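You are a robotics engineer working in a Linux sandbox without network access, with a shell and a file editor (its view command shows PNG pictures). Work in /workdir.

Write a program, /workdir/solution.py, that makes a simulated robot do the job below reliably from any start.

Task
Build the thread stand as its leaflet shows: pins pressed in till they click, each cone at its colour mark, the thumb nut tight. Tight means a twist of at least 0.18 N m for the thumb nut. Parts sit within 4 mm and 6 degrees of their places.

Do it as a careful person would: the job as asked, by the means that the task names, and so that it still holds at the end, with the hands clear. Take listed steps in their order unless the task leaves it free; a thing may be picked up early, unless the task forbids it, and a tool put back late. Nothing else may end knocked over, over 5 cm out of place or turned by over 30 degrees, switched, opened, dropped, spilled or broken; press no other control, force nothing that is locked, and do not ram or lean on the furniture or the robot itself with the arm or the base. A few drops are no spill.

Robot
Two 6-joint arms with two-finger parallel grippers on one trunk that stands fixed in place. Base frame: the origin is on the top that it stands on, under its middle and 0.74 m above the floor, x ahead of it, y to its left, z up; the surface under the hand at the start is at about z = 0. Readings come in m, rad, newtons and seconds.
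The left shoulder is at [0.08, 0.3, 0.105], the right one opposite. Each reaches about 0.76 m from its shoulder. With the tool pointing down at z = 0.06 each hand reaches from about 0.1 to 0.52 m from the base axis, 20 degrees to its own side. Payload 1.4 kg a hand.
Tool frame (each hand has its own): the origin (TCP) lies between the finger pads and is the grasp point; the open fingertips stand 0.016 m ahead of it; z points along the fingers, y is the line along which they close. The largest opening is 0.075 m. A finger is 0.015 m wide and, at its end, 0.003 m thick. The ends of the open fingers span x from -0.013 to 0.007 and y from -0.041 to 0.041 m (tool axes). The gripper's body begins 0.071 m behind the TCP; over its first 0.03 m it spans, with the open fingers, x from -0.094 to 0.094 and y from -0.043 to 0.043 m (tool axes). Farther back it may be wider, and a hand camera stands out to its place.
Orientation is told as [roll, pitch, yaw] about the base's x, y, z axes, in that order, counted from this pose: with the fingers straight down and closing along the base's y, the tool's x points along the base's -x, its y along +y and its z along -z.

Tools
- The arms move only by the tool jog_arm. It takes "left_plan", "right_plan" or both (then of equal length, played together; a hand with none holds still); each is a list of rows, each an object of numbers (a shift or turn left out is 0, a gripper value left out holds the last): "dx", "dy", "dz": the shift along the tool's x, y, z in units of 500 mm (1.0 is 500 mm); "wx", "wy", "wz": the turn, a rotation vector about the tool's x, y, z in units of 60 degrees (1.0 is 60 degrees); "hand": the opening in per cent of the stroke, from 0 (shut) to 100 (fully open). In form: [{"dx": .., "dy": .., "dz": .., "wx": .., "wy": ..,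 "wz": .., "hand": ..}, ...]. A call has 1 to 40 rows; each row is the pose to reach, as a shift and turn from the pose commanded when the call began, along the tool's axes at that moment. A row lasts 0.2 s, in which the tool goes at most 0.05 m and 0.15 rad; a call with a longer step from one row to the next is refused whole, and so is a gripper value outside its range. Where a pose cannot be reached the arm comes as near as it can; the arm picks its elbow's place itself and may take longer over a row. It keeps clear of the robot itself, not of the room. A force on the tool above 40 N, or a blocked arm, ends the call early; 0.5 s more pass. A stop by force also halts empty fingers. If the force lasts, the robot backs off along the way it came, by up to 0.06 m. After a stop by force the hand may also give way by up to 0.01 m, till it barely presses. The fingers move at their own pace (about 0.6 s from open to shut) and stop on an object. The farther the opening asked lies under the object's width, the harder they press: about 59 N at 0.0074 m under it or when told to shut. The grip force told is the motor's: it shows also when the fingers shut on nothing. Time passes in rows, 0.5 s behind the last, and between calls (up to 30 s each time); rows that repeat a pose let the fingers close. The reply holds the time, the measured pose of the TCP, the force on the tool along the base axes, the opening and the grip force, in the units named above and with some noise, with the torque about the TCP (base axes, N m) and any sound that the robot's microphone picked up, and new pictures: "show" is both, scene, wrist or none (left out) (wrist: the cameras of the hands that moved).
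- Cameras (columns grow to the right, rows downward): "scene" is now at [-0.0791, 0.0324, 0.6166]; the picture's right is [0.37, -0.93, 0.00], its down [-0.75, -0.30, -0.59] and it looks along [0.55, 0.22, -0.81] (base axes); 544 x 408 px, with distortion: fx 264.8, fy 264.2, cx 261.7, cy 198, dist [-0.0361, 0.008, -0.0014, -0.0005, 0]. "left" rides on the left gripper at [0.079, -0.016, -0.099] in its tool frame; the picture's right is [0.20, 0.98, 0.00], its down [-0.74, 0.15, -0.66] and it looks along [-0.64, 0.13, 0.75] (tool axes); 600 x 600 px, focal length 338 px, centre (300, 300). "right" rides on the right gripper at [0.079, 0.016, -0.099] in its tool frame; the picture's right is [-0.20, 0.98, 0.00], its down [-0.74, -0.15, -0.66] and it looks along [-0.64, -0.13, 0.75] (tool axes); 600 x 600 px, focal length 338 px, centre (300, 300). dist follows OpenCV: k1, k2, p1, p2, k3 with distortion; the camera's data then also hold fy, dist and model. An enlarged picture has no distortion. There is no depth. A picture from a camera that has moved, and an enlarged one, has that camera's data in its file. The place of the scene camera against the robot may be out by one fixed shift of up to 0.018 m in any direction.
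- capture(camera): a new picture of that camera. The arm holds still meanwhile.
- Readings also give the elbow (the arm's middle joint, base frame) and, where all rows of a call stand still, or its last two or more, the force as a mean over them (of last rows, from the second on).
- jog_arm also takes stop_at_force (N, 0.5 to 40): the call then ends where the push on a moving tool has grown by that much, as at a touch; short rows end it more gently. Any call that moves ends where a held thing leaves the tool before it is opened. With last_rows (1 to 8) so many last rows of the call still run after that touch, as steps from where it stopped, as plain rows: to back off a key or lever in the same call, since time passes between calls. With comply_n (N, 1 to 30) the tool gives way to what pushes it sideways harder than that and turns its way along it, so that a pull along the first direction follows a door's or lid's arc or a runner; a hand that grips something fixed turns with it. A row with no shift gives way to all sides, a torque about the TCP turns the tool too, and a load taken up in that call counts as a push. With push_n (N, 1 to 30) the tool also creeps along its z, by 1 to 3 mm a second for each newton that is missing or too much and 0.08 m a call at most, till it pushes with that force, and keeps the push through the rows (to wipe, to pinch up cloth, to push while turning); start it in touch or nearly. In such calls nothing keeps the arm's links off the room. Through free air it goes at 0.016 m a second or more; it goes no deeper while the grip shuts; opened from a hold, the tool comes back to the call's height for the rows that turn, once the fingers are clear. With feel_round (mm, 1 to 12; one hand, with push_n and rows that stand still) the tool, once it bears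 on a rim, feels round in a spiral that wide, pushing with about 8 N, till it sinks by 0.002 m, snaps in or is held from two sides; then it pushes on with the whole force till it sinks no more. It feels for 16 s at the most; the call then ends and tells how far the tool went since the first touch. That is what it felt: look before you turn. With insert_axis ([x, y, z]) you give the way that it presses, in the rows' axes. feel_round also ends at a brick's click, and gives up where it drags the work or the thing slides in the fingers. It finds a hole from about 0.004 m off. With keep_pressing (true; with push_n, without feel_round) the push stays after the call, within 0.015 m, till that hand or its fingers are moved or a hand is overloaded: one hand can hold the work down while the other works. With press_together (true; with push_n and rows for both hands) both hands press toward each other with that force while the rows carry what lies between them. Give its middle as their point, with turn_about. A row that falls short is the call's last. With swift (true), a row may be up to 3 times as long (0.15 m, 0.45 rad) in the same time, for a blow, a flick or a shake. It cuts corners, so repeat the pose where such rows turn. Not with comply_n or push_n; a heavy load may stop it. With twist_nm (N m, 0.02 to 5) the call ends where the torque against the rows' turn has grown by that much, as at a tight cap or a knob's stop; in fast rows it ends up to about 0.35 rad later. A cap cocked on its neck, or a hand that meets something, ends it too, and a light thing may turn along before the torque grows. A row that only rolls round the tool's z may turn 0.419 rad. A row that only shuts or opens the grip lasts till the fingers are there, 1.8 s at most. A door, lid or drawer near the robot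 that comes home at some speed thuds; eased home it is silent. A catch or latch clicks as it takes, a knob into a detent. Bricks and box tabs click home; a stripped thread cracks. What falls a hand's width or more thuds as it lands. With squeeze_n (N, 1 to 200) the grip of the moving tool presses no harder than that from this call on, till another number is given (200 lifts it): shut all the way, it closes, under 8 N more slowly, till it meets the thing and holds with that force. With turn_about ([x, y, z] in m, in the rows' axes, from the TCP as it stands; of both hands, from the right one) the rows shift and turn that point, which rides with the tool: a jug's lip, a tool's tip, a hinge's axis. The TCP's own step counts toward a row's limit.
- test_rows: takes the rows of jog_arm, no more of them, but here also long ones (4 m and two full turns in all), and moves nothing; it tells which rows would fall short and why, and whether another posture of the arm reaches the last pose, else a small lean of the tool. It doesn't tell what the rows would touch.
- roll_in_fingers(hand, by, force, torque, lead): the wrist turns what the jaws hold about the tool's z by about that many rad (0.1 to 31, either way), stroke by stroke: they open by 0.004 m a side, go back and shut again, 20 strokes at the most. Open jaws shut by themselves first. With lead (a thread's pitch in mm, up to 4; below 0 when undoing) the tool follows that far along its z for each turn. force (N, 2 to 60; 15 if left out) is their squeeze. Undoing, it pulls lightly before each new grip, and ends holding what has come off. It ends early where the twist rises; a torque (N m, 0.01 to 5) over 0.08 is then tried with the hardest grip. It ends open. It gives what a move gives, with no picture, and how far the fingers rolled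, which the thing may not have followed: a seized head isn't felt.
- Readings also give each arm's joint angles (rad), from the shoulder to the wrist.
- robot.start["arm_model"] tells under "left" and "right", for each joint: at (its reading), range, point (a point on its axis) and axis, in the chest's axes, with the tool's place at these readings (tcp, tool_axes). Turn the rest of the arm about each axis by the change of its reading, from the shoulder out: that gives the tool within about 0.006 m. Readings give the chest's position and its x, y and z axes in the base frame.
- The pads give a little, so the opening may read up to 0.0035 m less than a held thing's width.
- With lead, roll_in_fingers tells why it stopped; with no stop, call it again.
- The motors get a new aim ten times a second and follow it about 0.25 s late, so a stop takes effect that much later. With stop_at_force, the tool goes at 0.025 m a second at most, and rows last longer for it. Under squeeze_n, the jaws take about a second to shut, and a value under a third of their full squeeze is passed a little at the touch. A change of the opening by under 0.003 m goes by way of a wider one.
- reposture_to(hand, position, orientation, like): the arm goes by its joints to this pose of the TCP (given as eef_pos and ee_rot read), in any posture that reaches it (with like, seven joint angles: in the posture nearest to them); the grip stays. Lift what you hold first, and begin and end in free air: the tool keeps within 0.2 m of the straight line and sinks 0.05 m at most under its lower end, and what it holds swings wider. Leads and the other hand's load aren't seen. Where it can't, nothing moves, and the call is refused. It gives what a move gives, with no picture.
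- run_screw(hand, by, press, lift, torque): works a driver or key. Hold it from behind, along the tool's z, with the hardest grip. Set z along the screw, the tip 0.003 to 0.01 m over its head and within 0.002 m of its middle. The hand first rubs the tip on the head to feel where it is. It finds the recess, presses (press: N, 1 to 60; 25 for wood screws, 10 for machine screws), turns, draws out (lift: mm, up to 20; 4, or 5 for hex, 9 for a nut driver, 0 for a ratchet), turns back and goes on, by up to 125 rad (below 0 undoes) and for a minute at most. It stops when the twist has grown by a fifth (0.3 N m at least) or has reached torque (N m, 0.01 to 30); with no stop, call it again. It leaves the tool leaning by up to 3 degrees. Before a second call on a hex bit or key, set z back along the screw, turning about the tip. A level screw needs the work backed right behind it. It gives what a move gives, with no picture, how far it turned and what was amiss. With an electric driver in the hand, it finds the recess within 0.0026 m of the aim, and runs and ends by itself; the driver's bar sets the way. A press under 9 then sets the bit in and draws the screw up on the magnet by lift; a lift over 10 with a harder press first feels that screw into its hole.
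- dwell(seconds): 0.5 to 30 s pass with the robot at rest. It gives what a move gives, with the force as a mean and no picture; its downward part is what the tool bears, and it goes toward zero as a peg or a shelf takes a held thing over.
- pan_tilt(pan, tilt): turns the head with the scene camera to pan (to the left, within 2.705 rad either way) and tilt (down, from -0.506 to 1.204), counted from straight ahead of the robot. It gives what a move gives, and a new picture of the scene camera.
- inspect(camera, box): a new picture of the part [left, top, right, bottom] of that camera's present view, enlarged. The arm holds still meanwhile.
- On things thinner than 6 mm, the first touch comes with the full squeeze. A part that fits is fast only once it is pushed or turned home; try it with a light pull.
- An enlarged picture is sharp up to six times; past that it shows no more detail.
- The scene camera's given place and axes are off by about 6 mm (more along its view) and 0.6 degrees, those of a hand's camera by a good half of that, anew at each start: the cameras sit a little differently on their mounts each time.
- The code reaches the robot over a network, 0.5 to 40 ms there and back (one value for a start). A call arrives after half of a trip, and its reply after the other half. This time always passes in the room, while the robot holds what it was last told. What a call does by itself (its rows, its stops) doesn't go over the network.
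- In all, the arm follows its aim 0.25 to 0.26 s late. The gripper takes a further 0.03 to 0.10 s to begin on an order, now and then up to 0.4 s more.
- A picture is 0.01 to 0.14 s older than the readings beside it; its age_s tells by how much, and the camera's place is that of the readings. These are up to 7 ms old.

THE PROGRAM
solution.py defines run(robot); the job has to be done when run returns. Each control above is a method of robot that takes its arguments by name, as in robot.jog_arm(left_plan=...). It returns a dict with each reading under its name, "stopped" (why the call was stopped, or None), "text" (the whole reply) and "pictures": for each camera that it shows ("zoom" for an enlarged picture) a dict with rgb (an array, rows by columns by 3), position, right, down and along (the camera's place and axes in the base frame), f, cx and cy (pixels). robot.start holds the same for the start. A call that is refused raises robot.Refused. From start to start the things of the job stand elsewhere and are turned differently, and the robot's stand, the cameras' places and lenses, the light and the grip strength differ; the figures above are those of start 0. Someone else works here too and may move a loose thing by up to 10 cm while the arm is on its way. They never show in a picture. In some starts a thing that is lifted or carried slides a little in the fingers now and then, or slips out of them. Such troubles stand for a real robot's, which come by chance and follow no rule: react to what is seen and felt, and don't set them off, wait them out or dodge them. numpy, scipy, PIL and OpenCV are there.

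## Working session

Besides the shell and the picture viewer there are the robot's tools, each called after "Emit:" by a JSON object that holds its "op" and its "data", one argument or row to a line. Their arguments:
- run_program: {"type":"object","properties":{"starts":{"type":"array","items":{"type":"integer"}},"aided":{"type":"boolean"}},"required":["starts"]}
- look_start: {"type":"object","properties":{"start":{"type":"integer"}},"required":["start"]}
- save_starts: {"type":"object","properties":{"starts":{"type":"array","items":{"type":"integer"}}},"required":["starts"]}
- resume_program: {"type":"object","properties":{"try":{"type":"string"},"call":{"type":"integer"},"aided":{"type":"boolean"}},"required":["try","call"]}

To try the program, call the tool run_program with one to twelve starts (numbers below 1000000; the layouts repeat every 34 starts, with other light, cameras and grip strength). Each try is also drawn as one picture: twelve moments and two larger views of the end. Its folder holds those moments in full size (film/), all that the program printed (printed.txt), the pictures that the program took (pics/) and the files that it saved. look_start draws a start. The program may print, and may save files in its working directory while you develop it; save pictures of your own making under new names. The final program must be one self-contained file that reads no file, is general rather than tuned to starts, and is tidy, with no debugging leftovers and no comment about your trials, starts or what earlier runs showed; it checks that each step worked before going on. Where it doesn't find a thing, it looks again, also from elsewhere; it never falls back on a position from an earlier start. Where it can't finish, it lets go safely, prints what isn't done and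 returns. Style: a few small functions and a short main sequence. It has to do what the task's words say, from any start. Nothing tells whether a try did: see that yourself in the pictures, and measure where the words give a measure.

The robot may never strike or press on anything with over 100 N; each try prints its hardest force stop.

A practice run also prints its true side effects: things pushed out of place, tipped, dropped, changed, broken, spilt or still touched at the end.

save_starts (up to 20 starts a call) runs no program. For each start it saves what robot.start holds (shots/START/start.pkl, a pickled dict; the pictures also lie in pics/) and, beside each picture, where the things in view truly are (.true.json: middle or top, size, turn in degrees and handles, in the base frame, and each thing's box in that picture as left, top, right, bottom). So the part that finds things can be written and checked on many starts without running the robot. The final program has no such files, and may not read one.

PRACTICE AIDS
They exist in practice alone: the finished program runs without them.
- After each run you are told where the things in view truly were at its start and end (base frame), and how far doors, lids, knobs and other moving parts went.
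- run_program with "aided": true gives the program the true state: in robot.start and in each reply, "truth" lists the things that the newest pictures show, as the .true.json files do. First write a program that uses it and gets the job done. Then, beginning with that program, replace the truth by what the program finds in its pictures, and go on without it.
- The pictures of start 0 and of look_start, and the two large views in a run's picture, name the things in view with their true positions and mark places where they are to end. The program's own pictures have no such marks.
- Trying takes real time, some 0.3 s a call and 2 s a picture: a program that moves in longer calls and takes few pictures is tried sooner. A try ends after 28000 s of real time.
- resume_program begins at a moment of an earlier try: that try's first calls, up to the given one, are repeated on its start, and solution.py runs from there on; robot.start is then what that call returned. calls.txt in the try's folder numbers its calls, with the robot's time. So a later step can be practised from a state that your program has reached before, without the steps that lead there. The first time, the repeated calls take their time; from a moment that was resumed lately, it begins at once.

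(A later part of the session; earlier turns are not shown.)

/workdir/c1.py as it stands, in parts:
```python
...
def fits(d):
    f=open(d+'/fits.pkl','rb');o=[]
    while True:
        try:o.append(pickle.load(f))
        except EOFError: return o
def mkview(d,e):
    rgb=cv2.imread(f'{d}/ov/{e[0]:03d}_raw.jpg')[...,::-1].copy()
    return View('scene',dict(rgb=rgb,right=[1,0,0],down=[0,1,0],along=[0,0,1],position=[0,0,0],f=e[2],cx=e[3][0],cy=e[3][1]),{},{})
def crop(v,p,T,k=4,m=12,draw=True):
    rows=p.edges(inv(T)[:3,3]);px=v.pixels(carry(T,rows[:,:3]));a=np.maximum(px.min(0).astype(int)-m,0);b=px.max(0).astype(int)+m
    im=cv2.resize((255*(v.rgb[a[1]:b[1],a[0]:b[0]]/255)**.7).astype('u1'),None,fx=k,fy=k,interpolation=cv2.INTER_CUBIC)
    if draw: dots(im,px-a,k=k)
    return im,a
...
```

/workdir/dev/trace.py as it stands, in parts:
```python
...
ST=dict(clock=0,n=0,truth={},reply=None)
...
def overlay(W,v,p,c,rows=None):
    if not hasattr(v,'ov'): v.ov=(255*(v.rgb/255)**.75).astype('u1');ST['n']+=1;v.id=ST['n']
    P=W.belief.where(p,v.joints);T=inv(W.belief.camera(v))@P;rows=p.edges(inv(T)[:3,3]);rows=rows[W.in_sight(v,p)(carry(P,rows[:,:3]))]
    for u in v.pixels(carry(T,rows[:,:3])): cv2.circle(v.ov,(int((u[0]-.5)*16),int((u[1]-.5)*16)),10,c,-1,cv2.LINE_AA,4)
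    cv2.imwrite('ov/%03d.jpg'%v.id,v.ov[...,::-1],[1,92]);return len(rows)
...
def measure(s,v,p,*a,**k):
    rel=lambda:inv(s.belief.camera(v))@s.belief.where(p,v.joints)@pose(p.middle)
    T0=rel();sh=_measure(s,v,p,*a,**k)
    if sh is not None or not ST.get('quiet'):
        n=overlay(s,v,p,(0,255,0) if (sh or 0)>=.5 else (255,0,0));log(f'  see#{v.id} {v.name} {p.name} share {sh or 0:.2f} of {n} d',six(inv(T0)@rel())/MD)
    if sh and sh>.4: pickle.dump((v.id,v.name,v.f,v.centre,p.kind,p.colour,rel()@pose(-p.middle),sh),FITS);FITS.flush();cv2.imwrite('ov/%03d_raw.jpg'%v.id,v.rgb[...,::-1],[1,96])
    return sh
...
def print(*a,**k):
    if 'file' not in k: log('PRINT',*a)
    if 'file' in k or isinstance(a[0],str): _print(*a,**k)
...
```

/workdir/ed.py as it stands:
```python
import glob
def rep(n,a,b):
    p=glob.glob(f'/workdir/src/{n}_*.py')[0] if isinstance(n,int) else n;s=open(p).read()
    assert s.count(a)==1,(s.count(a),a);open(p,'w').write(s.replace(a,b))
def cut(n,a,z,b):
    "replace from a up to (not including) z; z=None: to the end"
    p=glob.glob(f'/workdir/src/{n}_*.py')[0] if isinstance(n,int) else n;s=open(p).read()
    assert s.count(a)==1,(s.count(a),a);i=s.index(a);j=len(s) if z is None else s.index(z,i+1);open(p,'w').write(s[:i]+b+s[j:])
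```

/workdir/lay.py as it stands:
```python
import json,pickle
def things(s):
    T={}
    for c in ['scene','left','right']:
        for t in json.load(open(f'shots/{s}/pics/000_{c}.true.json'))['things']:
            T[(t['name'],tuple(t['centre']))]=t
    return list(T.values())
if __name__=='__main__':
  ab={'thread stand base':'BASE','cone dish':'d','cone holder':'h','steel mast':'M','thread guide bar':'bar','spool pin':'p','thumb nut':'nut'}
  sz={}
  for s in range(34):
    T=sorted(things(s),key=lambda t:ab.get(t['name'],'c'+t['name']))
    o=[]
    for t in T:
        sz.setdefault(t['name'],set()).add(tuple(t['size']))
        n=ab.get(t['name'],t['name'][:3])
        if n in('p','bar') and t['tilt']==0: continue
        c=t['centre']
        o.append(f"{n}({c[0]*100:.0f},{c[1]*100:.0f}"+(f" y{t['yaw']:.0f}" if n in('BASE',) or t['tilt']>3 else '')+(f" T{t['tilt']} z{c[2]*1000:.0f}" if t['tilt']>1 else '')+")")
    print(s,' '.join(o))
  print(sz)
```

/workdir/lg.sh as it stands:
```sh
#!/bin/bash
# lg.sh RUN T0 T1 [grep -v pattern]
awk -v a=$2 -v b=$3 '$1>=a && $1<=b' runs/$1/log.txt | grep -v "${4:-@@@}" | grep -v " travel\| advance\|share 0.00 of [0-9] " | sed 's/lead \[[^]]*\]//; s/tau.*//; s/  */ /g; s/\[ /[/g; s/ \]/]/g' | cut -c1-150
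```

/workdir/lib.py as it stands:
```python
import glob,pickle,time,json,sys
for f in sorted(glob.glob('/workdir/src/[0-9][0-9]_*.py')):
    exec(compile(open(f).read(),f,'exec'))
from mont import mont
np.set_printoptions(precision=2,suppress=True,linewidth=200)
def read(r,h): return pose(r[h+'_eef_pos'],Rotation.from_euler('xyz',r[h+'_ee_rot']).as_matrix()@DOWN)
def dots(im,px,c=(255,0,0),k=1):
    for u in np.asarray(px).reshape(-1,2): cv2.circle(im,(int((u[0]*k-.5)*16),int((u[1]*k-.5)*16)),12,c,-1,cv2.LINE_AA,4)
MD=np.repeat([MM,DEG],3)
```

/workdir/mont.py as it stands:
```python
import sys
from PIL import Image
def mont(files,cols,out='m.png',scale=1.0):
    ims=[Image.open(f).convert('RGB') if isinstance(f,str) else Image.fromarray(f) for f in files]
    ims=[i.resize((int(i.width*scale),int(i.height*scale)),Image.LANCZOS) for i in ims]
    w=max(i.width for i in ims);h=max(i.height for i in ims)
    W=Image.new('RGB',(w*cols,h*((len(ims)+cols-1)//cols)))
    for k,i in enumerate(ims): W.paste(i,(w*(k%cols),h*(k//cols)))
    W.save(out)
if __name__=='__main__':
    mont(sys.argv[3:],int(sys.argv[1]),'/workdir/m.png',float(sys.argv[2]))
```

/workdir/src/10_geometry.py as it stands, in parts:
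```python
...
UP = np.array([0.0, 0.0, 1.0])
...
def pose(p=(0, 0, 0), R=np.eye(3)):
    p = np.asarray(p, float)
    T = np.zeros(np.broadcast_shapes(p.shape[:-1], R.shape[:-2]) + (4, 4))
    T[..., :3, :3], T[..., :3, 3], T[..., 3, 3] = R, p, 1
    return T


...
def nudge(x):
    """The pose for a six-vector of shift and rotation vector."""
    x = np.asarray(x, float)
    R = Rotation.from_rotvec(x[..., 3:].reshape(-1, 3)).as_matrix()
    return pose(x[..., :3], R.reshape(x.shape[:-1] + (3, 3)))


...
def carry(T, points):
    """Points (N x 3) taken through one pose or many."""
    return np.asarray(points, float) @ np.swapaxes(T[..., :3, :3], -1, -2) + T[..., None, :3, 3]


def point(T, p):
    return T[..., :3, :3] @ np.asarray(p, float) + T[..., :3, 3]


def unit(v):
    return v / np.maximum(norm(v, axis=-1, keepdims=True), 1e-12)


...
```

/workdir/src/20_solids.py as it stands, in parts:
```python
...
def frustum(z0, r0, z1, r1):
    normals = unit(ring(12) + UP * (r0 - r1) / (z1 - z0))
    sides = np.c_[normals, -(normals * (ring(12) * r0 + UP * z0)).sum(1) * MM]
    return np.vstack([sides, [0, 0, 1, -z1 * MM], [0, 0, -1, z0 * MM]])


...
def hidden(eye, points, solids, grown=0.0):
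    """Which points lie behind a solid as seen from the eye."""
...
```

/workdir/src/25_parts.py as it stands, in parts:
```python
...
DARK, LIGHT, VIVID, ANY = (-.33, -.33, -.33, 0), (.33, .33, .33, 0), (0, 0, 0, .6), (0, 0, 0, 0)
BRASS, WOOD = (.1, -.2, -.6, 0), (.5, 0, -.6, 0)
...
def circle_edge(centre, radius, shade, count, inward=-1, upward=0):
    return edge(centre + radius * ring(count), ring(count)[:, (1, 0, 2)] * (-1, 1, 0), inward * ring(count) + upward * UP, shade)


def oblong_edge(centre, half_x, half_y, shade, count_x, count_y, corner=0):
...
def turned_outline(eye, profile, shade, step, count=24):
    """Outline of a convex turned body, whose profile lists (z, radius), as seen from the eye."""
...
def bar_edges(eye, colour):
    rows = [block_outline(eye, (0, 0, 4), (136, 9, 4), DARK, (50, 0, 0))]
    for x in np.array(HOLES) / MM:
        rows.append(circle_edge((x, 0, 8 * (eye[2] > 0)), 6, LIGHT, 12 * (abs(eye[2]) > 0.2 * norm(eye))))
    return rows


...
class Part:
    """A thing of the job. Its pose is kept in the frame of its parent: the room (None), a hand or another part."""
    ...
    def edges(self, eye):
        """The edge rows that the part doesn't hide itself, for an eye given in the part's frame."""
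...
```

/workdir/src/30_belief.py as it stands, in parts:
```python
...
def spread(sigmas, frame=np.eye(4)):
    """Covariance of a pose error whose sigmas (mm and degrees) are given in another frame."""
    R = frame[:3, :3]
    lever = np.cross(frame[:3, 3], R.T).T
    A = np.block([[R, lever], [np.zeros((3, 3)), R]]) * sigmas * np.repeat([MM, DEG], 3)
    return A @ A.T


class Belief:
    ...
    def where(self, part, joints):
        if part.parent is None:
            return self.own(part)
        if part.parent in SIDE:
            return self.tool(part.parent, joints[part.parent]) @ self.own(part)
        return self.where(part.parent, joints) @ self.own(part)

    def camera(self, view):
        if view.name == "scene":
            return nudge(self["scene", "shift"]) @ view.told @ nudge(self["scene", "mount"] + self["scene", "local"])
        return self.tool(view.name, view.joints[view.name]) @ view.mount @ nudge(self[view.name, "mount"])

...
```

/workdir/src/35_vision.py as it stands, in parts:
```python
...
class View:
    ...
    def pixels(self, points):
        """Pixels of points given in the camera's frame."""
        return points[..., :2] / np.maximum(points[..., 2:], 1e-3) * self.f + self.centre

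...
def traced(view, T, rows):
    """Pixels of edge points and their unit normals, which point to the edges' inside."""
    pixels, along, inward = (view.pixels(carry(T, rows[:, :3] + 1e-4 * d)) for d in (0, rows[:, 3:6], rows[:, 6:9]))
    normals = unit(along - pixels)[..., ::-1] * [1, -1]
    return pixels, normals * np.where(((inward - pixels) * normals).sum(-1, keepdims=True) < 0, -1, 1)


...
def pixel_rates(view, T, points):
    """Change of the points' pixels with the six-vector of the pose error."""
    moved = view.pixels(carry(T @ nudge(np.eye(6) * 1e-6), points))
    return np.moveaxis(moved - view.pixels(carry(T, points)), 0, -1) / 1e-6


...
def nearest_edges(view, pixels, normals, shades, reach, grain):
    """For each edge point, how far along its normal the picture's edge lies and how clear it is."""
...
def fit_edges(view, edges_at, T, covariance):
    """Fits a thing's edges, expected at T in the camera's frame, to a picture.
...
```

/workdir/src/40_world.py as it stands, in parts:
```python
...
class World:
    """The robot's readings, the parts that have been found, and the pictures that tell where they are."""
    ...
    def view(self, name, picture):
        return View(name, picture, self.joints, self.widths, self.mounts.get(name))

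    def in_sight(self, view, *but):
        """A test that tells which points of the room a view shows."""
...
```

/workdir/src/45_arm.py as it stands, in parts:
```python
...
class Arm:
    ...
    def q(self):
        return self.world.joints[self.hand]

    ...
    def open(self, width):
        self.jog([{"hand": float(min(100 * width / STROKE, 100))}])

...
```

```bash
cd /workdir; grep "see#.*nut" runs/016_start5/log.txt | head -5 | cut -c1-100; ./lg.sh 016_start19 316 323; ./lg.sh 016_start19 570 617 "approach\|base\|board\|rack\|slide"; ./lg.sh 016_start5 118 208 "approach\|see#\|slide\|aim\|push\|height" | cut -c1-130
```

```text
  67.6   see#22 scene nut share 0.96 of 68 d [ 0.1  3.6 -4.2  0.6  0.9  6.4]
 298.8   see#70 left nut share 0.59 of 68 d [ -0.5  -8.6   9.4   8.8 -15.2  -0.3]
 305.6   see#71 left nut share 0.66 of 68 d [-0.7 -1.3  1.6 -8.   3.5 -4.6]
 308.1   see#72 left nut share 0.41 of 68 d [ 0.  0. -0.  0.  0.  0.]
 309.8   see#73 scene nut share 0.00 of 0 d [-0.   0.   0.2 -0.   0.  -0. ]
 316.5 see#65 right base share 0.98 of 49 d [0.9 1.9 0.8 0.2 -0. -0.2]
 316.5 see#65 right pin share 0.89 of 75 d [-0.4 -0. 0.5 -0.2 0.5 -0.]
 316.5 SEATED pin [0.5 -0.6 0.5] TRUE [368. 107. 55.] tilt 0 yaw 150.0 est-true [-3.2 -183.4 0.5]
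 316.5 do_step dish
 316.5 take right dish
 316.5 reach_for right dish
 322.1 see#66 right dish share 0.04 of 140 d [-0.5 0.1 -0.9 -0.1 0.1 0.]
 322.1 FAIL in reach_for the dish is not where it was
 322.1 FAIL in take the dish is not where it was
 322.1 PRINT Trouble with the dish: the dish is not where it was.
 322.1 get_clear
 322.1 search
 570.8 see#108 left pin share 0.92 of 50 d [-0.6 0.7 0.7 -0.2 -0.2 0.]
 570.8 see#108 left dish share 0.95 of 153 d [0.2 -0.4 0.3 0.3 -0.2 1.4]
 570.8 SEATED dish [0.4 -0.2 0.3] TRUE [368. 186. 26.] tilt 0 yaw 31.0 est-true [-0.2 -1.2 0.]
 570.8 do_step holder
 570.8 take left holder
 570.8 reach_for left holder
 579.6 see#109 left holder share 0.81 of 100 d [-1.5 2.7 2. -2.5 -2.4 -1.3]
 584.5 see#110 left holder share 0.75 of 100 d [-0.3 1.1 -0.6 -0.7 -0.6 3.]
 587.3 grasp left holder
 588.8 shut w 33.5 29.4
 590.9 see#111 left holder share 0.62 of 92 d [-0.1 -0.5 0.9 2.4 -10.9 -0.]
 590.9 fit holder
 590.9 hover
 597.2 see#112 left pin share 0.81 of 43 d [-0.1 0.9 0.2 -0.3 0.1 -0.6]
 597.2 see#112 left holder share 0.61 of 90 d [-0. -0. -0.1 -0.1 0.1 -0.1]
 597.2 see#113 scene pin share 0.62 of 50 d [0.3 0.2 -0.2 -0.1 0.1 -1.1]
 597.2 see#113 scene holder share 0.93 of 64 d [6.4 0.9 -7.4 -2.6 16.9 -0.8]
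 597.2 offset [-0.2 -1.8 99.3] rot [-2.1 17.1 0.6] TRUE [371. 189. 142.] tilt 15 yaw 64.0 est-true [-0. -0.2 -1.5]
 597.2 enter
 597.2 aim
 603.4 see#114 left pin share 0.77 of 43 d [0. 0.4 0.1 -0.2 0.1 -0.2]
 603.4 see#114 left holder share 0.63 of 100 d [-1.8 -0.1 1.1 -0.1 -0.7 -0.7]
 603.4 see#115 scene pin share 0.71 of 40 d [0.1 0.1 -0.1 -0. 0.1 -0.6]
 603.4 see#115 scene holder share 0.77 of 44 d [0.7 0.3 -0.2 0.1 -0.3 0.]
 603.4 offset [-2.4 -0.2 91.2] rot [0.1 -0.5 0.] TRUE [366. 185. 134.] tilt 2 yaw 63.0 est-true [-1.5 -1.7 -0.9]
 608.4 see#116 left pin share 0.72 of 32 d [0. 0.2 -0. -0.1 0. -0.1]
 608.4 see#116 left holder share 0.64 of 100 d [-0.3 -0.1 0.2 -0. 0.1 -0.1]
 608.4 offset [-0.3 0.8 72.2] rot [-0. -0.3 0.1] TRUE [367. 187. 115.] tilt 2 yaw 62.0 est-true [-2. -1.4 -0.9]
 608.4 lower
 612.3 let_go
 616.1 see#117 left pin share 0.53 of 30 d [0.1 0.3 0. -0. 0. -0.1]
 616.1 see#117 left holder share 0.78 of 62 d [-7.6 -0.8 6.1 -0.3 -0.7 -0.]
 616.1 FAIL in let_go the holder doesn't sit in its place
 616.1 SEATED holder [-7.3 1. 6.1] TRUE [367. 186. 43.] tilt 1 yaw 63.0 est-true [-5.2 -6.5 5.1]
 616.1 FAIL in fit the holder doesn't sit in its place
 616.1 PRINT Trouble with the holder: the holder doesn't sit in its place.
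 616.1 get_clear
 616.1 search
 616.1 take left holder
 616.1 reach_for left holder
 119.8 fit mast
 119.8 hover
 125.6 offset [-5. -5.8 51.8] rot [-1.4 0.6 0.6] TRUE [358. 255. 169.] tilt 3 yaw -87.0 est-true [9.1 2.9 2.3]
 125.6 enter
 130.0 offset [-2. -4.9 31.7] rot [-1.1 0.2 -0.] TRUE [357. 252. 148.] tilt 2 yaw -88.0 est-true [10.2 3.6 3.2]
 134.4 offset [-0.6 -1.7 33.1] rot [-0.4 0.1 -0.1] TRUE [359. 251. 150.] tilt 1 yaw -88.0 est-true [9.9 3.4 2.6]
 142.3 offset [0.9 3.9 29.9] rot [0.8 -0.1 0.1] TRUE [364. 251. 148.] tilt 1 yaw -88.0 est-true [8.4 2.4 1.4]
 148.3 offset [0.8 0.1 33.4] rot [-0.1 -0. -0.] TRUE [361. 250. 150.] tilt 0 yaw -88.0 est-true [9.2 3.3 2.9]
 156.1 offset [1.4 3.7 30.3] rot [0.7 -0.1 -0.3] TRUE [364. 251. 148.] tilt 1 yaw -88.0 est-true [8.3 1.9 1.8]
 162.2 offset [-0.2 1.6 34.5] rot [0. -0. 0.1] TRUE [362. 251. 151.] tilt 0 yaw -88.0 est-true [9.4 3.4 3.]
 170.0 offset [1.5 3.8 30.6] rot [0.4 -0.1 -0.1] TRUE [365. 251. 148.] tilt 1 yaw -88.0 est-true [7.9 1.8 2.1]
 176.3 offset [2.6 -7.1 30.3] rot [-1.9 -1.1 0.7] TRUE [361. 252. 152.] tilt 0 yaw -88.0 est-true [5.5 1.9 -2.2]
 180.7 offset [-2.1 1.1 32.9] rot [2. 1. 1.3] TRUE [363. 254. 157.] tilt 2 yaw -89.0 est-true [4.1 0.8 -4.7]
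 188.9 offset [-2. 7.4 10.5] rot [1.9 0.3 0.2] TRUE [367. 255. 134.] tilt 0 yaw -90.0 est-true [6.7 1. -4.]
 195.8 offset [1.5 -6.3 31.1] rot [-1.1 -0.1 0.4] TRUE [362. 252. 156.] tilt 2 yaw -91.0 est-true [3.8 1.7 -5.4]
 200.1 offset [-1.1 -1.9 34.4] rot [-0.2 0.1 0.2] TRUE [364. 254. 160.] tilt 1 yaw -91.0 est-true [4.4 1.7 -6.]
 207.8 offset [-0. 1.6 20.3] rot [0.6 0. 0.3] TRUE [367. 255. 146.] tilt 0 yaw -91.0 est-true [3.4 -0.1 -6.2]
 207.8 lower
```

```bash
cd /workdir && ./lg.sh 016_start5 98 135 "approach\|aim\|push\|height" | cut -c1-110; A=runs/016_start19/ov; B=runs/016_start5/ov; python3 mont.py 4 0.62 $B/022.jpg $B/071.jpg $A/066.jpg $A/110.jpg $A/111.jpg $A/117.jpg $B/031.jpg $B/032.jpg
```

```text
 98.9 see#25 right base share 0.91 of 83 d [-32.6 -16.2 41.9 1.1 3.9 1.2]
 98.9 see#25 right rack share 0.95 of 43 d [1.9 0.5 -0.6 0. -0.2 0.2]
 98.9 see#25 right board share 0.86 of 42 d [-1.5 -1.9 -1.7 -0.2 0.1 -0.]
 98.9 do_step mast
 98.9 take left mast
 104.0 reach_for left mast
 109.2 see#26 left mast share 0.87 of 95 d [2. -7.3 5. -3.5 -0.6 -1.8]
 114.0 see#27 left mast share 0.75 of 95 d [1.4 -2.4 -0.1 0.3 0.3 -0.4]
 116.6 slide [20.7 -1.2 -12.4] miss [-0.4 0.4 -3.2] F [-6.5 9. -2.6] w 40.0
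 116.6 grasp left mast
 117.5 shut w 15.6 57.6
 119.8 slide [0. 0. 35.] miss [1.4 -0.9 7.4] F [-8.8 15.4 -7.8] w 15.6
 119.8 see#28 left mast share 0.78 of 58 d [-1. -2.5 0.3 -1.8 0.7 -0.1]
 119.8 fit mast
 119.8 hover
 124.0 see#29 left mast share 0.91 of 58 d [0. -0.4 0.2 -0.5 -0.2 0.4]
 125.6 see#30 scene base share 0.97 of 139 d [0.2 -0.5 -0. -0. 0. -0.]
 125.6 see#30 scene mast share 0.89 of 54 d [-1.5 0.9 0.8 0.2 0.3 0.]
 125.6 offset [-5. -5.8 51.8] rot [-1.4 0.6 0.6] TRUE [358. 255. 169.] tilt 3 yaw -87.0 est-true [9.1 2.9 2.3]
 125.6 enter
 130.0 see#31 left mast share 0.93 of 57 d [0. -0.2 0.1 -0.3 -0.1 0.1]
 130.0 see#32 scene base share 0.98 of 124 d [0. -0.1 0.1 -0. 0. -0.]
 130.0 see#32 scene mast share 0.83 of 52 d [-0.1 0.5 0.2 0.1 0.1 0.]
 130.0 offset [-2. -4.9 31.7] rot [-1.1 0.2 -0.] TRUE [357. 252. 148.] tilt 2 yaw -88.0 est-true [10.2 3.6 3.2
 134.4 see#33 left mast share 0.89 of 57 d [-0. -0. 0.1 -0.1 -0. 0.]
 134.4 see#34 scene base share 0.96 of 128 d [0. -0. 0.1 -0. -0. -0.]
 134.4 see#34 scene mast share 0.86 of 51 d [0.1 -0.1 -0.5 -0.1 0.1 -0.]
 134.4 offset [-0.6 -1.7 33.1] rot [-0.4 0.1 -0.1] TRUE [359. 251. 150.] tilt 1 yaw -88.0 est-true [9.9 3.4 2.
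```

View /workdir/m.png

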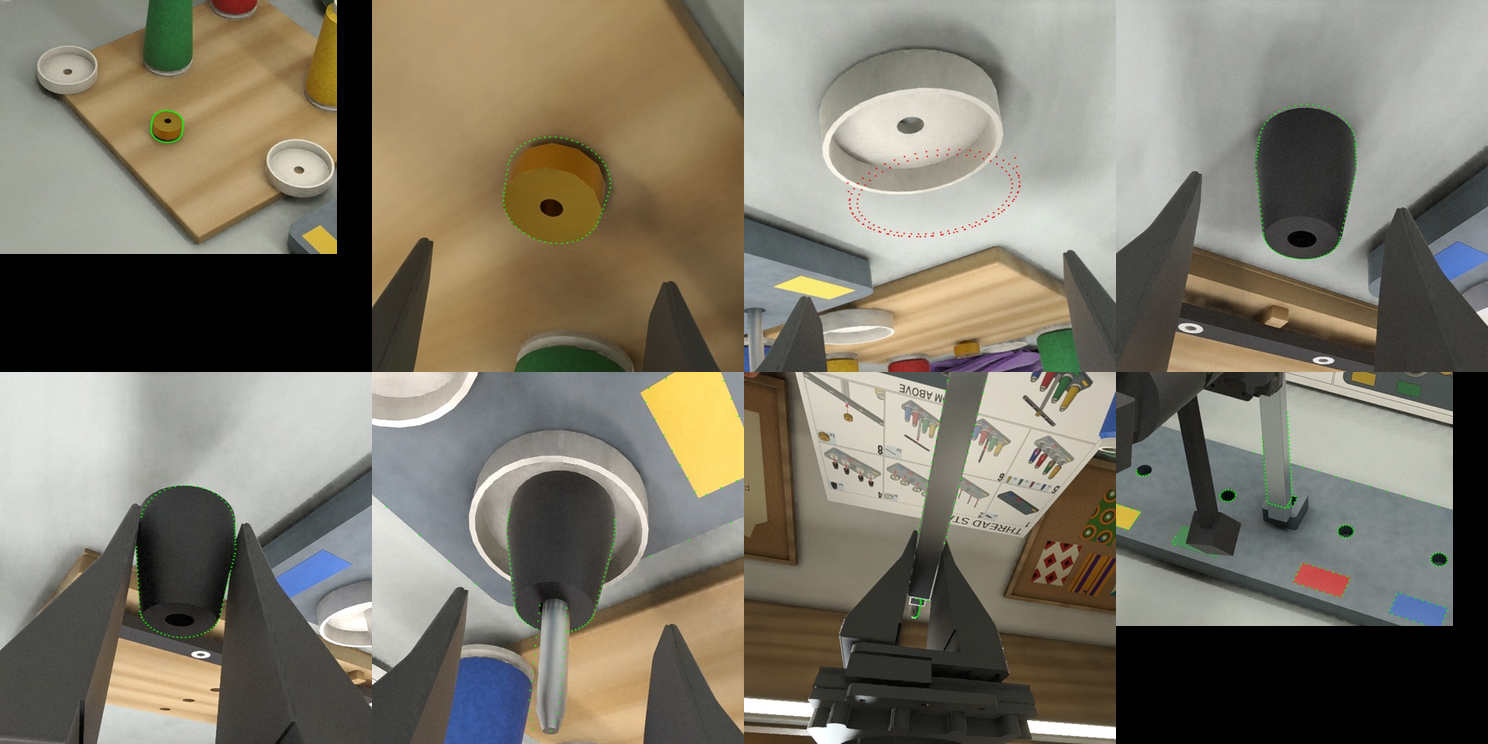

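```bash
cd /workdir && cat c1.py | head -30; cat > c3.py <<'E'
from c1 import *
E
grep "see#.*holder" runs/016_start19/log.txt | awk '{print $2,$3,$6}' | tr '\n' ';' | cut -c1-900; python3 - <<'E'
from PIL import Image
import numpy as np,sys
sys.path.insert(0,'/workdir')
from mont import mont
A='/workdir/runs/016_start19/ov/'
ims=[]
for n,b in ((110,(180,150,440,450)),(111,(180,160,440,460)),(113,(160,20,400,297)),(117,(180,130,440,430))):
    im=np.array(Image.open(A+'%03d_raw.jpg'%n).crop(b).resize((390,450),Image.BICUBIC));ims.append((255*(im/255)**.5).astype('u1'))
mont(ims,4,'/workdir/m.png',1)
E
```

```text
from lib import *
def fits(d):
    f=open(d+'/fits.pkl','rb');o=[]
    while True:
        try:o.append(pickle.load(f))
        except EOFError: return o
def mkview(d,e):
    rgb=cv2.imread(f'{d}/ov/{e[0]:03d}_raw.jpg')[...,::-1].copy()
    return View('scene',dict(rgb=rgb,right=[1,0,0],down=[0,1,0],along=[0,0,1],position=[0,0,0],f=e[2],cx=e[3][0],cy=e[3][1]),{},{})
def crop(v,p,T,k=4,m=12,draw=True):
    rows=p.edges(inv(T)[:3,3]);px=v.pixels(carry(T,rows[:,:3]));a=np.maximum(px.min(0).astype(int)-m,0);b=px.max(0).astype(int)+m
    im=cv2.resize((255*(v.rgb[a[1]:b[1],a[0]:b[0]]/255)**.7).astype('u1'),None,fx=k,fy=k,interpolation=cv2.INTER_CUBIC)
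    if draw: dots(im,px-a,k=k)
    return im,a
if __name__=='__main__':
    d='runs/010_start2';F=fits(d);e=[e for e in F if e[0]==14][0];v=mkview(d,e);p=Part('cone','blue')
    im,a=crop(v,p,e[6]);print(a,e[2],e[3],e[6])
    e=[e for e in F if e[0]==18][0];v=mkview(d,e);im2,a=crop(v,Part('nut'),e[6],2);print(a,e[2],e[3],e[6])
    mont([im,im2],2)
see#15 scene 0.99;see#16 scene 0.99;see#17 scene 0.98;see#18 scene 0.92;see#109 left 0.81;see#110 left 0.75;see#111 left 0.62;see#112 left 0.61;see#113 scene 0.93;see#114 left 0.63;see#115 scene 0.77;see#116 left 0.64;see#117 left 0.78;see#118 left 0.78;see#119 left 0.86;see#120 left 0.64;see#121 left 0.66;see#122 scene 0.91;see#123 left 0.69;see#124 scene 0.84;see#125 left 0.74;see#126 left 0.75;see#127 scene 1.00;see#128 left 0.64;see#129 left 0.62;see#130 scene 0.86;see#131 left 0.67;see#132 left 0.89;see#133 left 0.89;see#134 left 0.86;
```

View /workdir/m.png

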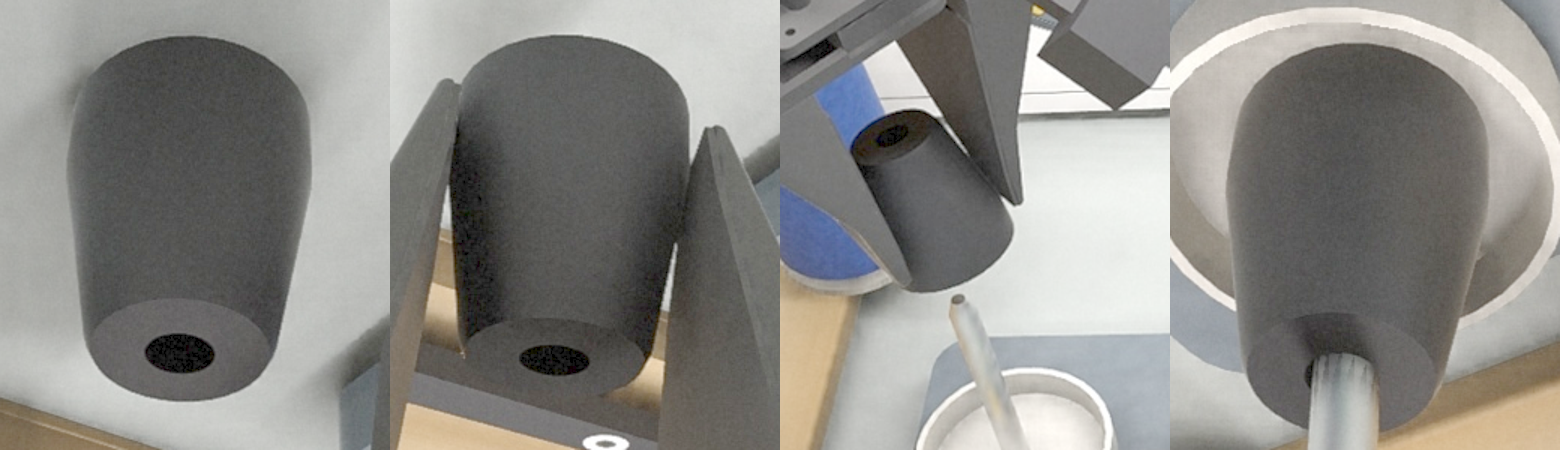

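```bash
cd /workdir && export OMP_NUM_THREADS=1 OPENBLAS_NUM_THREADS=1 && python3 lay.py | tail -1 | grep -o "'cone holder': {[^}]*}"; cat > c3.py <<'E'
from c1 import *
from scipy.optimize import least_squares
d='runs/016_start19';F=[e for e in fits(d) if e[4]=='holder' and e[0] in(15,16,109,110,111,113,118,119,132,133)]
V=[mkview(d,e) for e in F];T=[e[6] for e in F]
def model(p,eye):
    return np.vstack([turned_outline(eye,[(0,p[0]),(p[1],17),(40,p[2])],DARK,2,56),circle_edge(UP*40,p[3],DARK,20)])
def score(p):
    tot=[]
    for k,v in enumerate(V):
        f=fit_edges(v,lambda X:model(p,inv(X)[:3,3]),T[k],spread([3,3,3,3,3,1],pose((0,0,.02))))
        if f.share>best[k]: best[k]=f.share;T[k]=f.pose
        rows=model(p,inv(f.pose)[:3,3]);px,n=traced(v,f.pose,rows);o,c=nearest_edges(v,px,n,rows[:,9:],4,1.2);tot.append((np.mean(np.minimum(abs(o-np.median(o)),2)[c>.25]),f.share))
    return np.mean(tot,0)
best=[0]*len(V);p=[17,10,12,4.5];print(score(p),score(p))
for it in range(2):
  for i,vals in enumerate([(16.5,17),(8,9,10,11,12),(11.5,12,12.5),(4.3,4.5,4.7)]):
    s=[score(p[:i]+[x]+p[i+1:]) for x in vals];p[i]=vals[np.argmin([a[0] for a in s])]
    if it: print(i,vals,[a.round(3).tolist() for a in s])
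print(p,np.round(best,2))
E
python3 c3.py; ./lg.sh 016_start19 698 817 "approach\|aim\|push\|height\|base\|rack\|board\|slide" | cut -c1-120 | tail -32
```

```text
'cone holder': {(0.035, 0.033, 0.04)}
[0.72 0.73] [0.72 0.73]
0 (16.5, 17) [[0.672, 0.745], [0.599, 0.778]]
1 (8, 9, 10, 11, 12) [[0.643, 0.772], [0.627, 0.767], [0.627, 0.78], [0.602, 0.785], [0.597, 0.793]]
2 (11.5, 12, 12.5) [[0.597, 0.793], [0.693, 0.738], [0.82, 0.673]]
3 (4.3, 4.5, 4.7) [[0.597, 0.793], [0.611, 0.78], [0.672, 0.759]]
[17, 12, 11.5, 4.3] [1.   0.97 0.84 0.82 0.72 0.82 0.73 0.72 0.77 0.85]
 698.7 FAIL in take the holder is not where it was
 698.7 PRINT Trouble with the holder: the holder is not where it was.
 698.7 get_clear
 698.7 search
 709.9 find
 720.1 find
 732.2 find
 745.7 find
 758.9 find
 768.0 find
 776.4 find
 780.6 find
 788.7 find
 799.3 find
 805.9 find
 805.9 take right holder
 813.4 reach_for right holder
 815.6 ! stopped stopped in row 8 (left hand): the held thing left the tool; the commanded pose is now the measured one
 815.6 ! heard thud
 815.6 ! stopped in row 8 (left hand) the held thing left the tool; the commanded pose is now the measured one
 816.4 FAIL in reach_for the right arm was stopped: stopped in row 8 (left hand): the held thing left the tool; the comm
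 816.4 FAIL in take the right arm was stopped: stopped in row 8 (left hand): the held thing left the tool; the commanded
 816.4 PRINT Trouble with the holder: the right arm was stopped: stopped in row 8 (left hand): the held thing left the t
```

```bash
cd /workdir && export OMP_NUM_THREADS=1 OPENBLAS_NUM_THREADS=1 && ./lg.sh 016_start19 683.3 698.7 "approach\|aim\|push\|height\|base\|rack\|board" | cut -c1-120 | head -14; cat > c4.py <<'E'
from c1 import *
def bundle(d,F,model,p,its=8):
    V=[mkview(d,e) for e in F];T=[e[6] for e in F];p=np.array(p,float);n=len(p)
    for it in range(its):
        H=np.eye(n)*.5;g=np.zeros(n);res=[]
        for k,v in enumerate(V):
            for j in range(4):
                eye=inv(T[k])[:3,3];rows=model(p,eye);px,nm=traced(v,T[k],rows);reach=max(3,9-it)
                o,c=nearest_edges(v,px,nm,rows[:,9:],reach,1.2);w=(c>.25)/(1+(o/(.4*reach))**2)**2
                A=np.einsum('ni,nij->nj',nm,pixel_rates(v,T[k],rows[:,:3]));N=A.T*w@A+np.diag(1/MD**2)*.05
                T[k]=T[k]@nudge(np.linalg.solve(N,A.T*w@o))
            B=[]
            for i in range(n):
                r2=model(p+np.eye(n)[i]*1e-3,eye);B.append(((v.pixels(carry(T[k],r2[:,:3]))-v.pixels(carry(T[k],rows[:,:3])))*nm).sum(1)/1e-3 if len(r2)==len(rows) else 0*o)
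            B=np.array(B).T;B-=A@np.linalg.solve(N,A.T*w@B);H+=B.T*w@B;g+=B.T*w@o;res.append(np.mean((abs(o)<1)&(c>.25)))
        p+=np.linalg.solve(H,g)
    print(p,np.sqrt(np.diag(inv(H))),np.round(res,2));return V,T
if __name__=='__main__':
    d='runs/016_start19';F=[e for e in fits(d) if e[4]=='holder' and e[0] in(15,16,109,110,111,113,118,119,132,133)]
    bundle(d,F,lambda p,eye:np.vstack([turned_outline(eye,[(0,p[0]),(p[1],p[4]),(40,p[2])],DARK,2.1,56),circle_edge(UP*40,p[3],DARK,20)]),[17,12,12,4.4,17])
E
python3 c4.py
```

```text
 685.9 see#133 left pin share 0.92 of 24 d [0.2 0.1 -0.2 -0. 0.1 -0.]
 685.9 see#133 left holder share 0.89 of 65 d [0.4 0.3 0.3 -0.1 -0.1 -3.]
 690.4 see#134 left pin share 1.00 of 24 d [0.1 0.1 -0. 0. 0. 0.1]
 690.4 see#134 left holder share 0.86 of 62 d [0.4 0.4 -1.5 -0.2 0.6 -2.3]
 693.0 slide [4.6 1. -20.] miss [1. -0. 1.2] F [-0.9 -2.1 3.] w 57.5
 693.0 grasp left holder
 694.8 shut w 30.5 27.2
 698.7 slide [0. 0. 95.2] miss [0.9 0.2 2.2] F [-7.5 3.1 -6.] w 19.4
 698.7 FAIL in take the holder is not where it was
 698.7 PRINT Trouble with the holder: the holder is not where it was.
 698.7 get_clear
 698.7 search
[17.48 10.89 11.7   4.55 17.31] [0.07 0.35 0.06 0.03 0.07] [1.   0.97 0.83 0.82 0.49 0.79 0.65 0.66 0.47 0.46]
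```

```bash
cd /workdir && export OMP_NUM_THREADS=1 OPENBLAS_NUM_THREADS=1 && df -h /workdir | tail -1; du -sh runs; cat >> dev/trace.py <<'E'
_wl=World.look
def wlook(W,*a,**k):
    v=_wl(W,*a,**k);ST['n']+=1;v.id=ST['n'];B=W.belief;ix=lambda p:W.kit.index(p) if isinstance(p,Part) else p
    cv2.imwrite('ov/%03d_raw.jpg'%v.id,v.rgb[...,::-1],[1,97,cv2.IMWRITE_JPEG_SAMPLING_FACTOR,cv2.IMWRITE_JPEG_SAMPLING_FACTOR_444]);bare=lambda P:{k:(x if k!='rgb' else x.shape) for k,x in P.items()}
    L=np.linalg.cholesky(B.P+1e-13*np.eye(len(B.P)))
    pickle.dump(dict(name=v.name,pic=bare(v.picture),pics={k:bare(x) for k,x in W.pictures.items()},joints=W.joints,widths=W.widths,mounts=W.mounts,x=B.x,L=L[np.tril_indices(len(L))].astype('f4'),slots={ix(k):x for k,x in B.slots.items()},last=B.last_seen_from,
        parts=[ix(p) for p in W.parts],kit=[(ix(p.parent),p.anchor,p.held_width,p.fitted) for p in W.kit]),open('ov/%03d.pkl'%v.id,'wb'))
    return v
World.look=wlook
E
python3 - <<'E'
from ed import *
rep('dev/trace.py',"""    if not hasattr(v,'ov'): v.ov=(255*(v.rgb/255)**.75).astype('u1');ST['n']+=1;v.id=ST['n']""","""    if not hasattr(v,'ov'): v.ov=(255*(np.arange(256)/255)**.75).astype('u1')[v.rgb]""")
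rep('dev/trace.py',""";cv2.imwrite('ov/%03d_raw.jpg'%v.id,v.rgb[...,::-1],[1,96])""","")
E
cat > snap.py <<'E'
import lib
from lib import *
def load(run,n):
    d=f'/workdir/runs/{run}/ov/{n:03d}';S=pickle.load(open(d+'.pkl','rb'))
    class R: start=pickle.load(open('/workdir/shots/0/start.pkl','rb'))
    W=World(R);B=W.belief;ob=lambda i:W.kit[i] if isinstance(i,int) else i
    W.joints,W.widths,W.mounts,B.x,B.last_seen_from=S['joints'],S['widths'],S['mounts'],S['x'],S['last'];B.slots={ob(k):x for k,x in S['slots'].items()}
    L=np.zeros((len(B.x),)*2);L[np.tril_indices(len(L))]=S['L'];B.P=L@L.T;W.parts=[ob(i) for i in S['parts']]
    for p,(a,b,c,e) in zip(W.kit,S['kit']): p.parent,p.anchor,p.held_width,p.fitted=ob(a),b,c,e
    W.pictures={k:{**x,'rgb':np.zeros(x['rgb'],'u1')} for k,x in S['pics'].items()}
    for a in W.arms.values(): a.command=a.q.copy()
    return W,W.view(S['name'],{**S['pic'],'rgb':cv2.imread(d+'_raw.jpg')[...,::-1].copy()})
def draw(W,v,p,P=None,im=None,c=(0,255,0)):
    im=(255*(np.arange(256)/255)**.75).astype('u1')[v.rgb] if im is None else im
    P=W.belief.where(p,v.joints) if P is None else P;T=inv(W.belief.camera(v))@P;rows=p.edges(inv(T)[:3,3]);rows=rows[W.in_sight(v,p)(carry(P,rows[:,:3]))]
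    dots(im,v.pixels(carry(T,rows[:,:3])),c);return im
E
cat > c5.py <<'E'
from c4 import *
d='runs/015_start5';F=[e for e in fits(d) if e[4]=='nut'];print([(e[0],e[1],round(e[7],2)) for e in F])
F2=[e for e in fits(d) if e[4]=='mast'];print([(e[0],e[1],round(e[7],2)) for e in F2])
ims=[]
for e in F[1:4]+F[-3:-1]:
    im=crop(mkview(d,e),Part('nut'),e[6],2,40)[0];ims.append(cv2.resize(im,(380,int(380*im.shape[0]/im.shape[1]))))
mont(ims+[cv2.resize(cv2.imread(f'{d}/ov/{n:03d}.jpg')[...,::-1],(380,380)) for n in (43,45,47)],4)
E
python3 c5.py
```

```text
/dev/vda        252G  3.1G   79G   4% /
1.5G	runs
[(23, 'scene', np.float64(0.76)), (52, 'left', np.float64(0.66)), (53, 'left', np.float64(0.62)), (54, 'left', np.float64(0.69)), (55, 'left', np.float64(0.73)), (56, 'scene', np.float64(0.76)), (57, 'left', np.float64(0.83)), (58, 'scene', np.float64(0.82)), (59, 'left', np.float64(0.71)), (61, 'left', np.float64(0.49)), (62, 'scene', np.float64(0.62))]
[(6, 'scene', np.float64(0.88)), (8, 'scene', np.float64(0.86)), (26, 'left', np.float64(0.8)), (27, 'left', np.float64(0.73)), (28, 'left', np.float64(0.83)), (29, 'left', np.float64(0.82)), (30, 'left', np.float64(0.88)), (31, 'left', np.float64(0.86)), (32, 'scene', np.float64(1.0)), (33, 'left', np.float64(0.86)), (34, 'scene', np.float64(1.0)), (35, 'left', np.float64(0.9)), (36, 'left', np.float64(0.81)), (44, 'right', np.float64(0.84)), (45, 'scene', np.float64(0.82)), (46, 'right', np.float64(0.8)), (47, 'scene', np.float64(0.8)), (48, 'right', np.float64(0.72)), (49, 'scene', np.float64(0.79)), (50, 'right', np.float64(0.76)), (51, 'right', np.float64(0.95)), (55, 'left', np.float64(0.86)), (56, 'scene', np.float64(0.87)), (57, 'left', np.float64(0.79)), (58, 'scene', np.float64(0.78)), (59, 'left', np.float64(0.85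)), (60, 'scene', np.float64(0.97)), (61, 'left', np.float64(0.8)), (62, 'scene', np.float64(0.91))]
```

View /workdir/m.png

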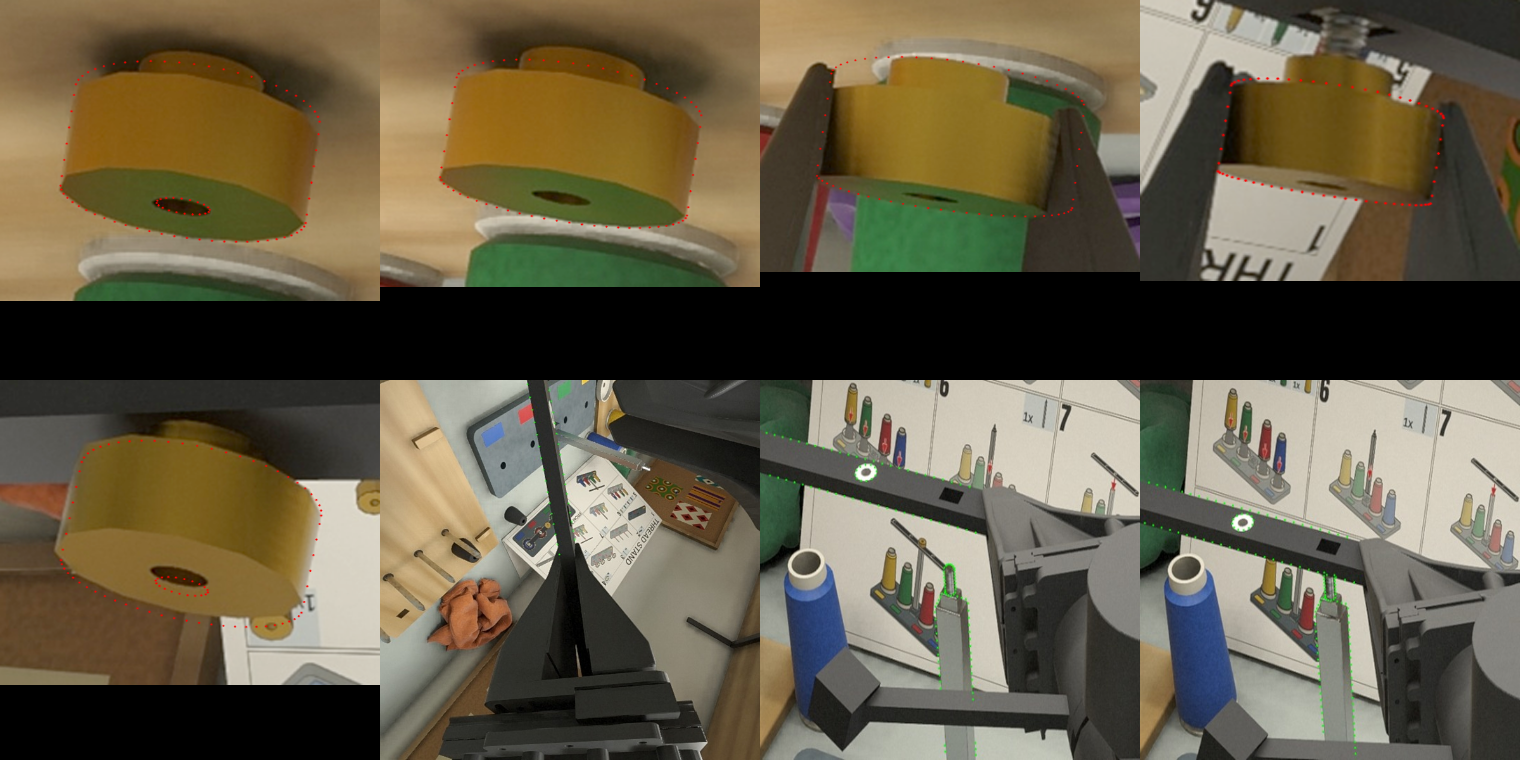

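```bash
cd /workdir && export OMP_NUM_THREADS=1 OPENBLAS_NUM_THREADS=1 && cat > c5.py <<'E'
from c4 import *
d='runs/015_start5';F=[e for e in fits(d) if e[4]=='nut' and e[0] in(52,53,57,61,56,58,62)]
def nut(p,eye):
    rows=np.vstack([turned_outline(eye,[(p[0],13.8),(15,13.8)],BRASS,2.3,56),turned_outline(eye,[(p[2],p[1]),(5,p[1])],BRASS,1.4,24),circle_edge(UP*15,p[3],DARK,20*(eye[2]>.2*norm(eye)))])
    return rows[~hidden(eye,rows[:,:3]+.0005*unit(eye-rows[:,:3]),np.array([frustum(5,14,15,14)]),-.0007)]
bundle(d,F,nut,[5,6.5,0,3])
F=[e for e in fits(d) if e[4]=='bar' and e[0] in(45,47,37,38,49)];print([e[:2] for e in F])
bundle(d,F,lambda p,eye:np.vstack(bar_edges(eye,0)+[oblong_edge((0,0,8),p[0],p[1],DARK,5,5)]),[4.3,4.3])
E=fits(d);ims=[]
for n in (44,45,51):
    e=[e for e in E if e[0]==n and e[4]=='mast'][0];v=mkview(d,e);c=v.pixels(point(e[6],(0,0,.21)));r=int(.022*v.f/point(e[6],(0,0,.21))[2]);a=np.maximum(c-r,0).astype(int);k=200/r
    im=cv2.resize(v.rgb[a[1]:a[1]+2*r,a[0]:a[0]+2*r],None,fx=k,fy=k,interpolation=cv2.INTER_CUBIC);eye=inv(e[6])[:3,3]
    dots(im,v.pixels(carry(e[6],np.vstack([Part('mast').edges(eye),oblong_edge((0,0,212),4,4,ANY,5,5)])[:,:3]))-a,k=k);ims.append(im)
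mont(ims,3)
E
python3 c5.py
```

```text
[ 4.75  7.08 -0.44  3.22] [0.07 0.09 0.11 0.04] [0.61 0.65 0.75 0.77 0.53 0.48 0.6 ]
[(37, 'left'), (38, 'left'), (45, 'scene'), (47, 'scene'), (49, 'scene')]
[5.77 4.29] [0.08 0.09] [0.89 0.79 0.52 0.52 0.51]
```

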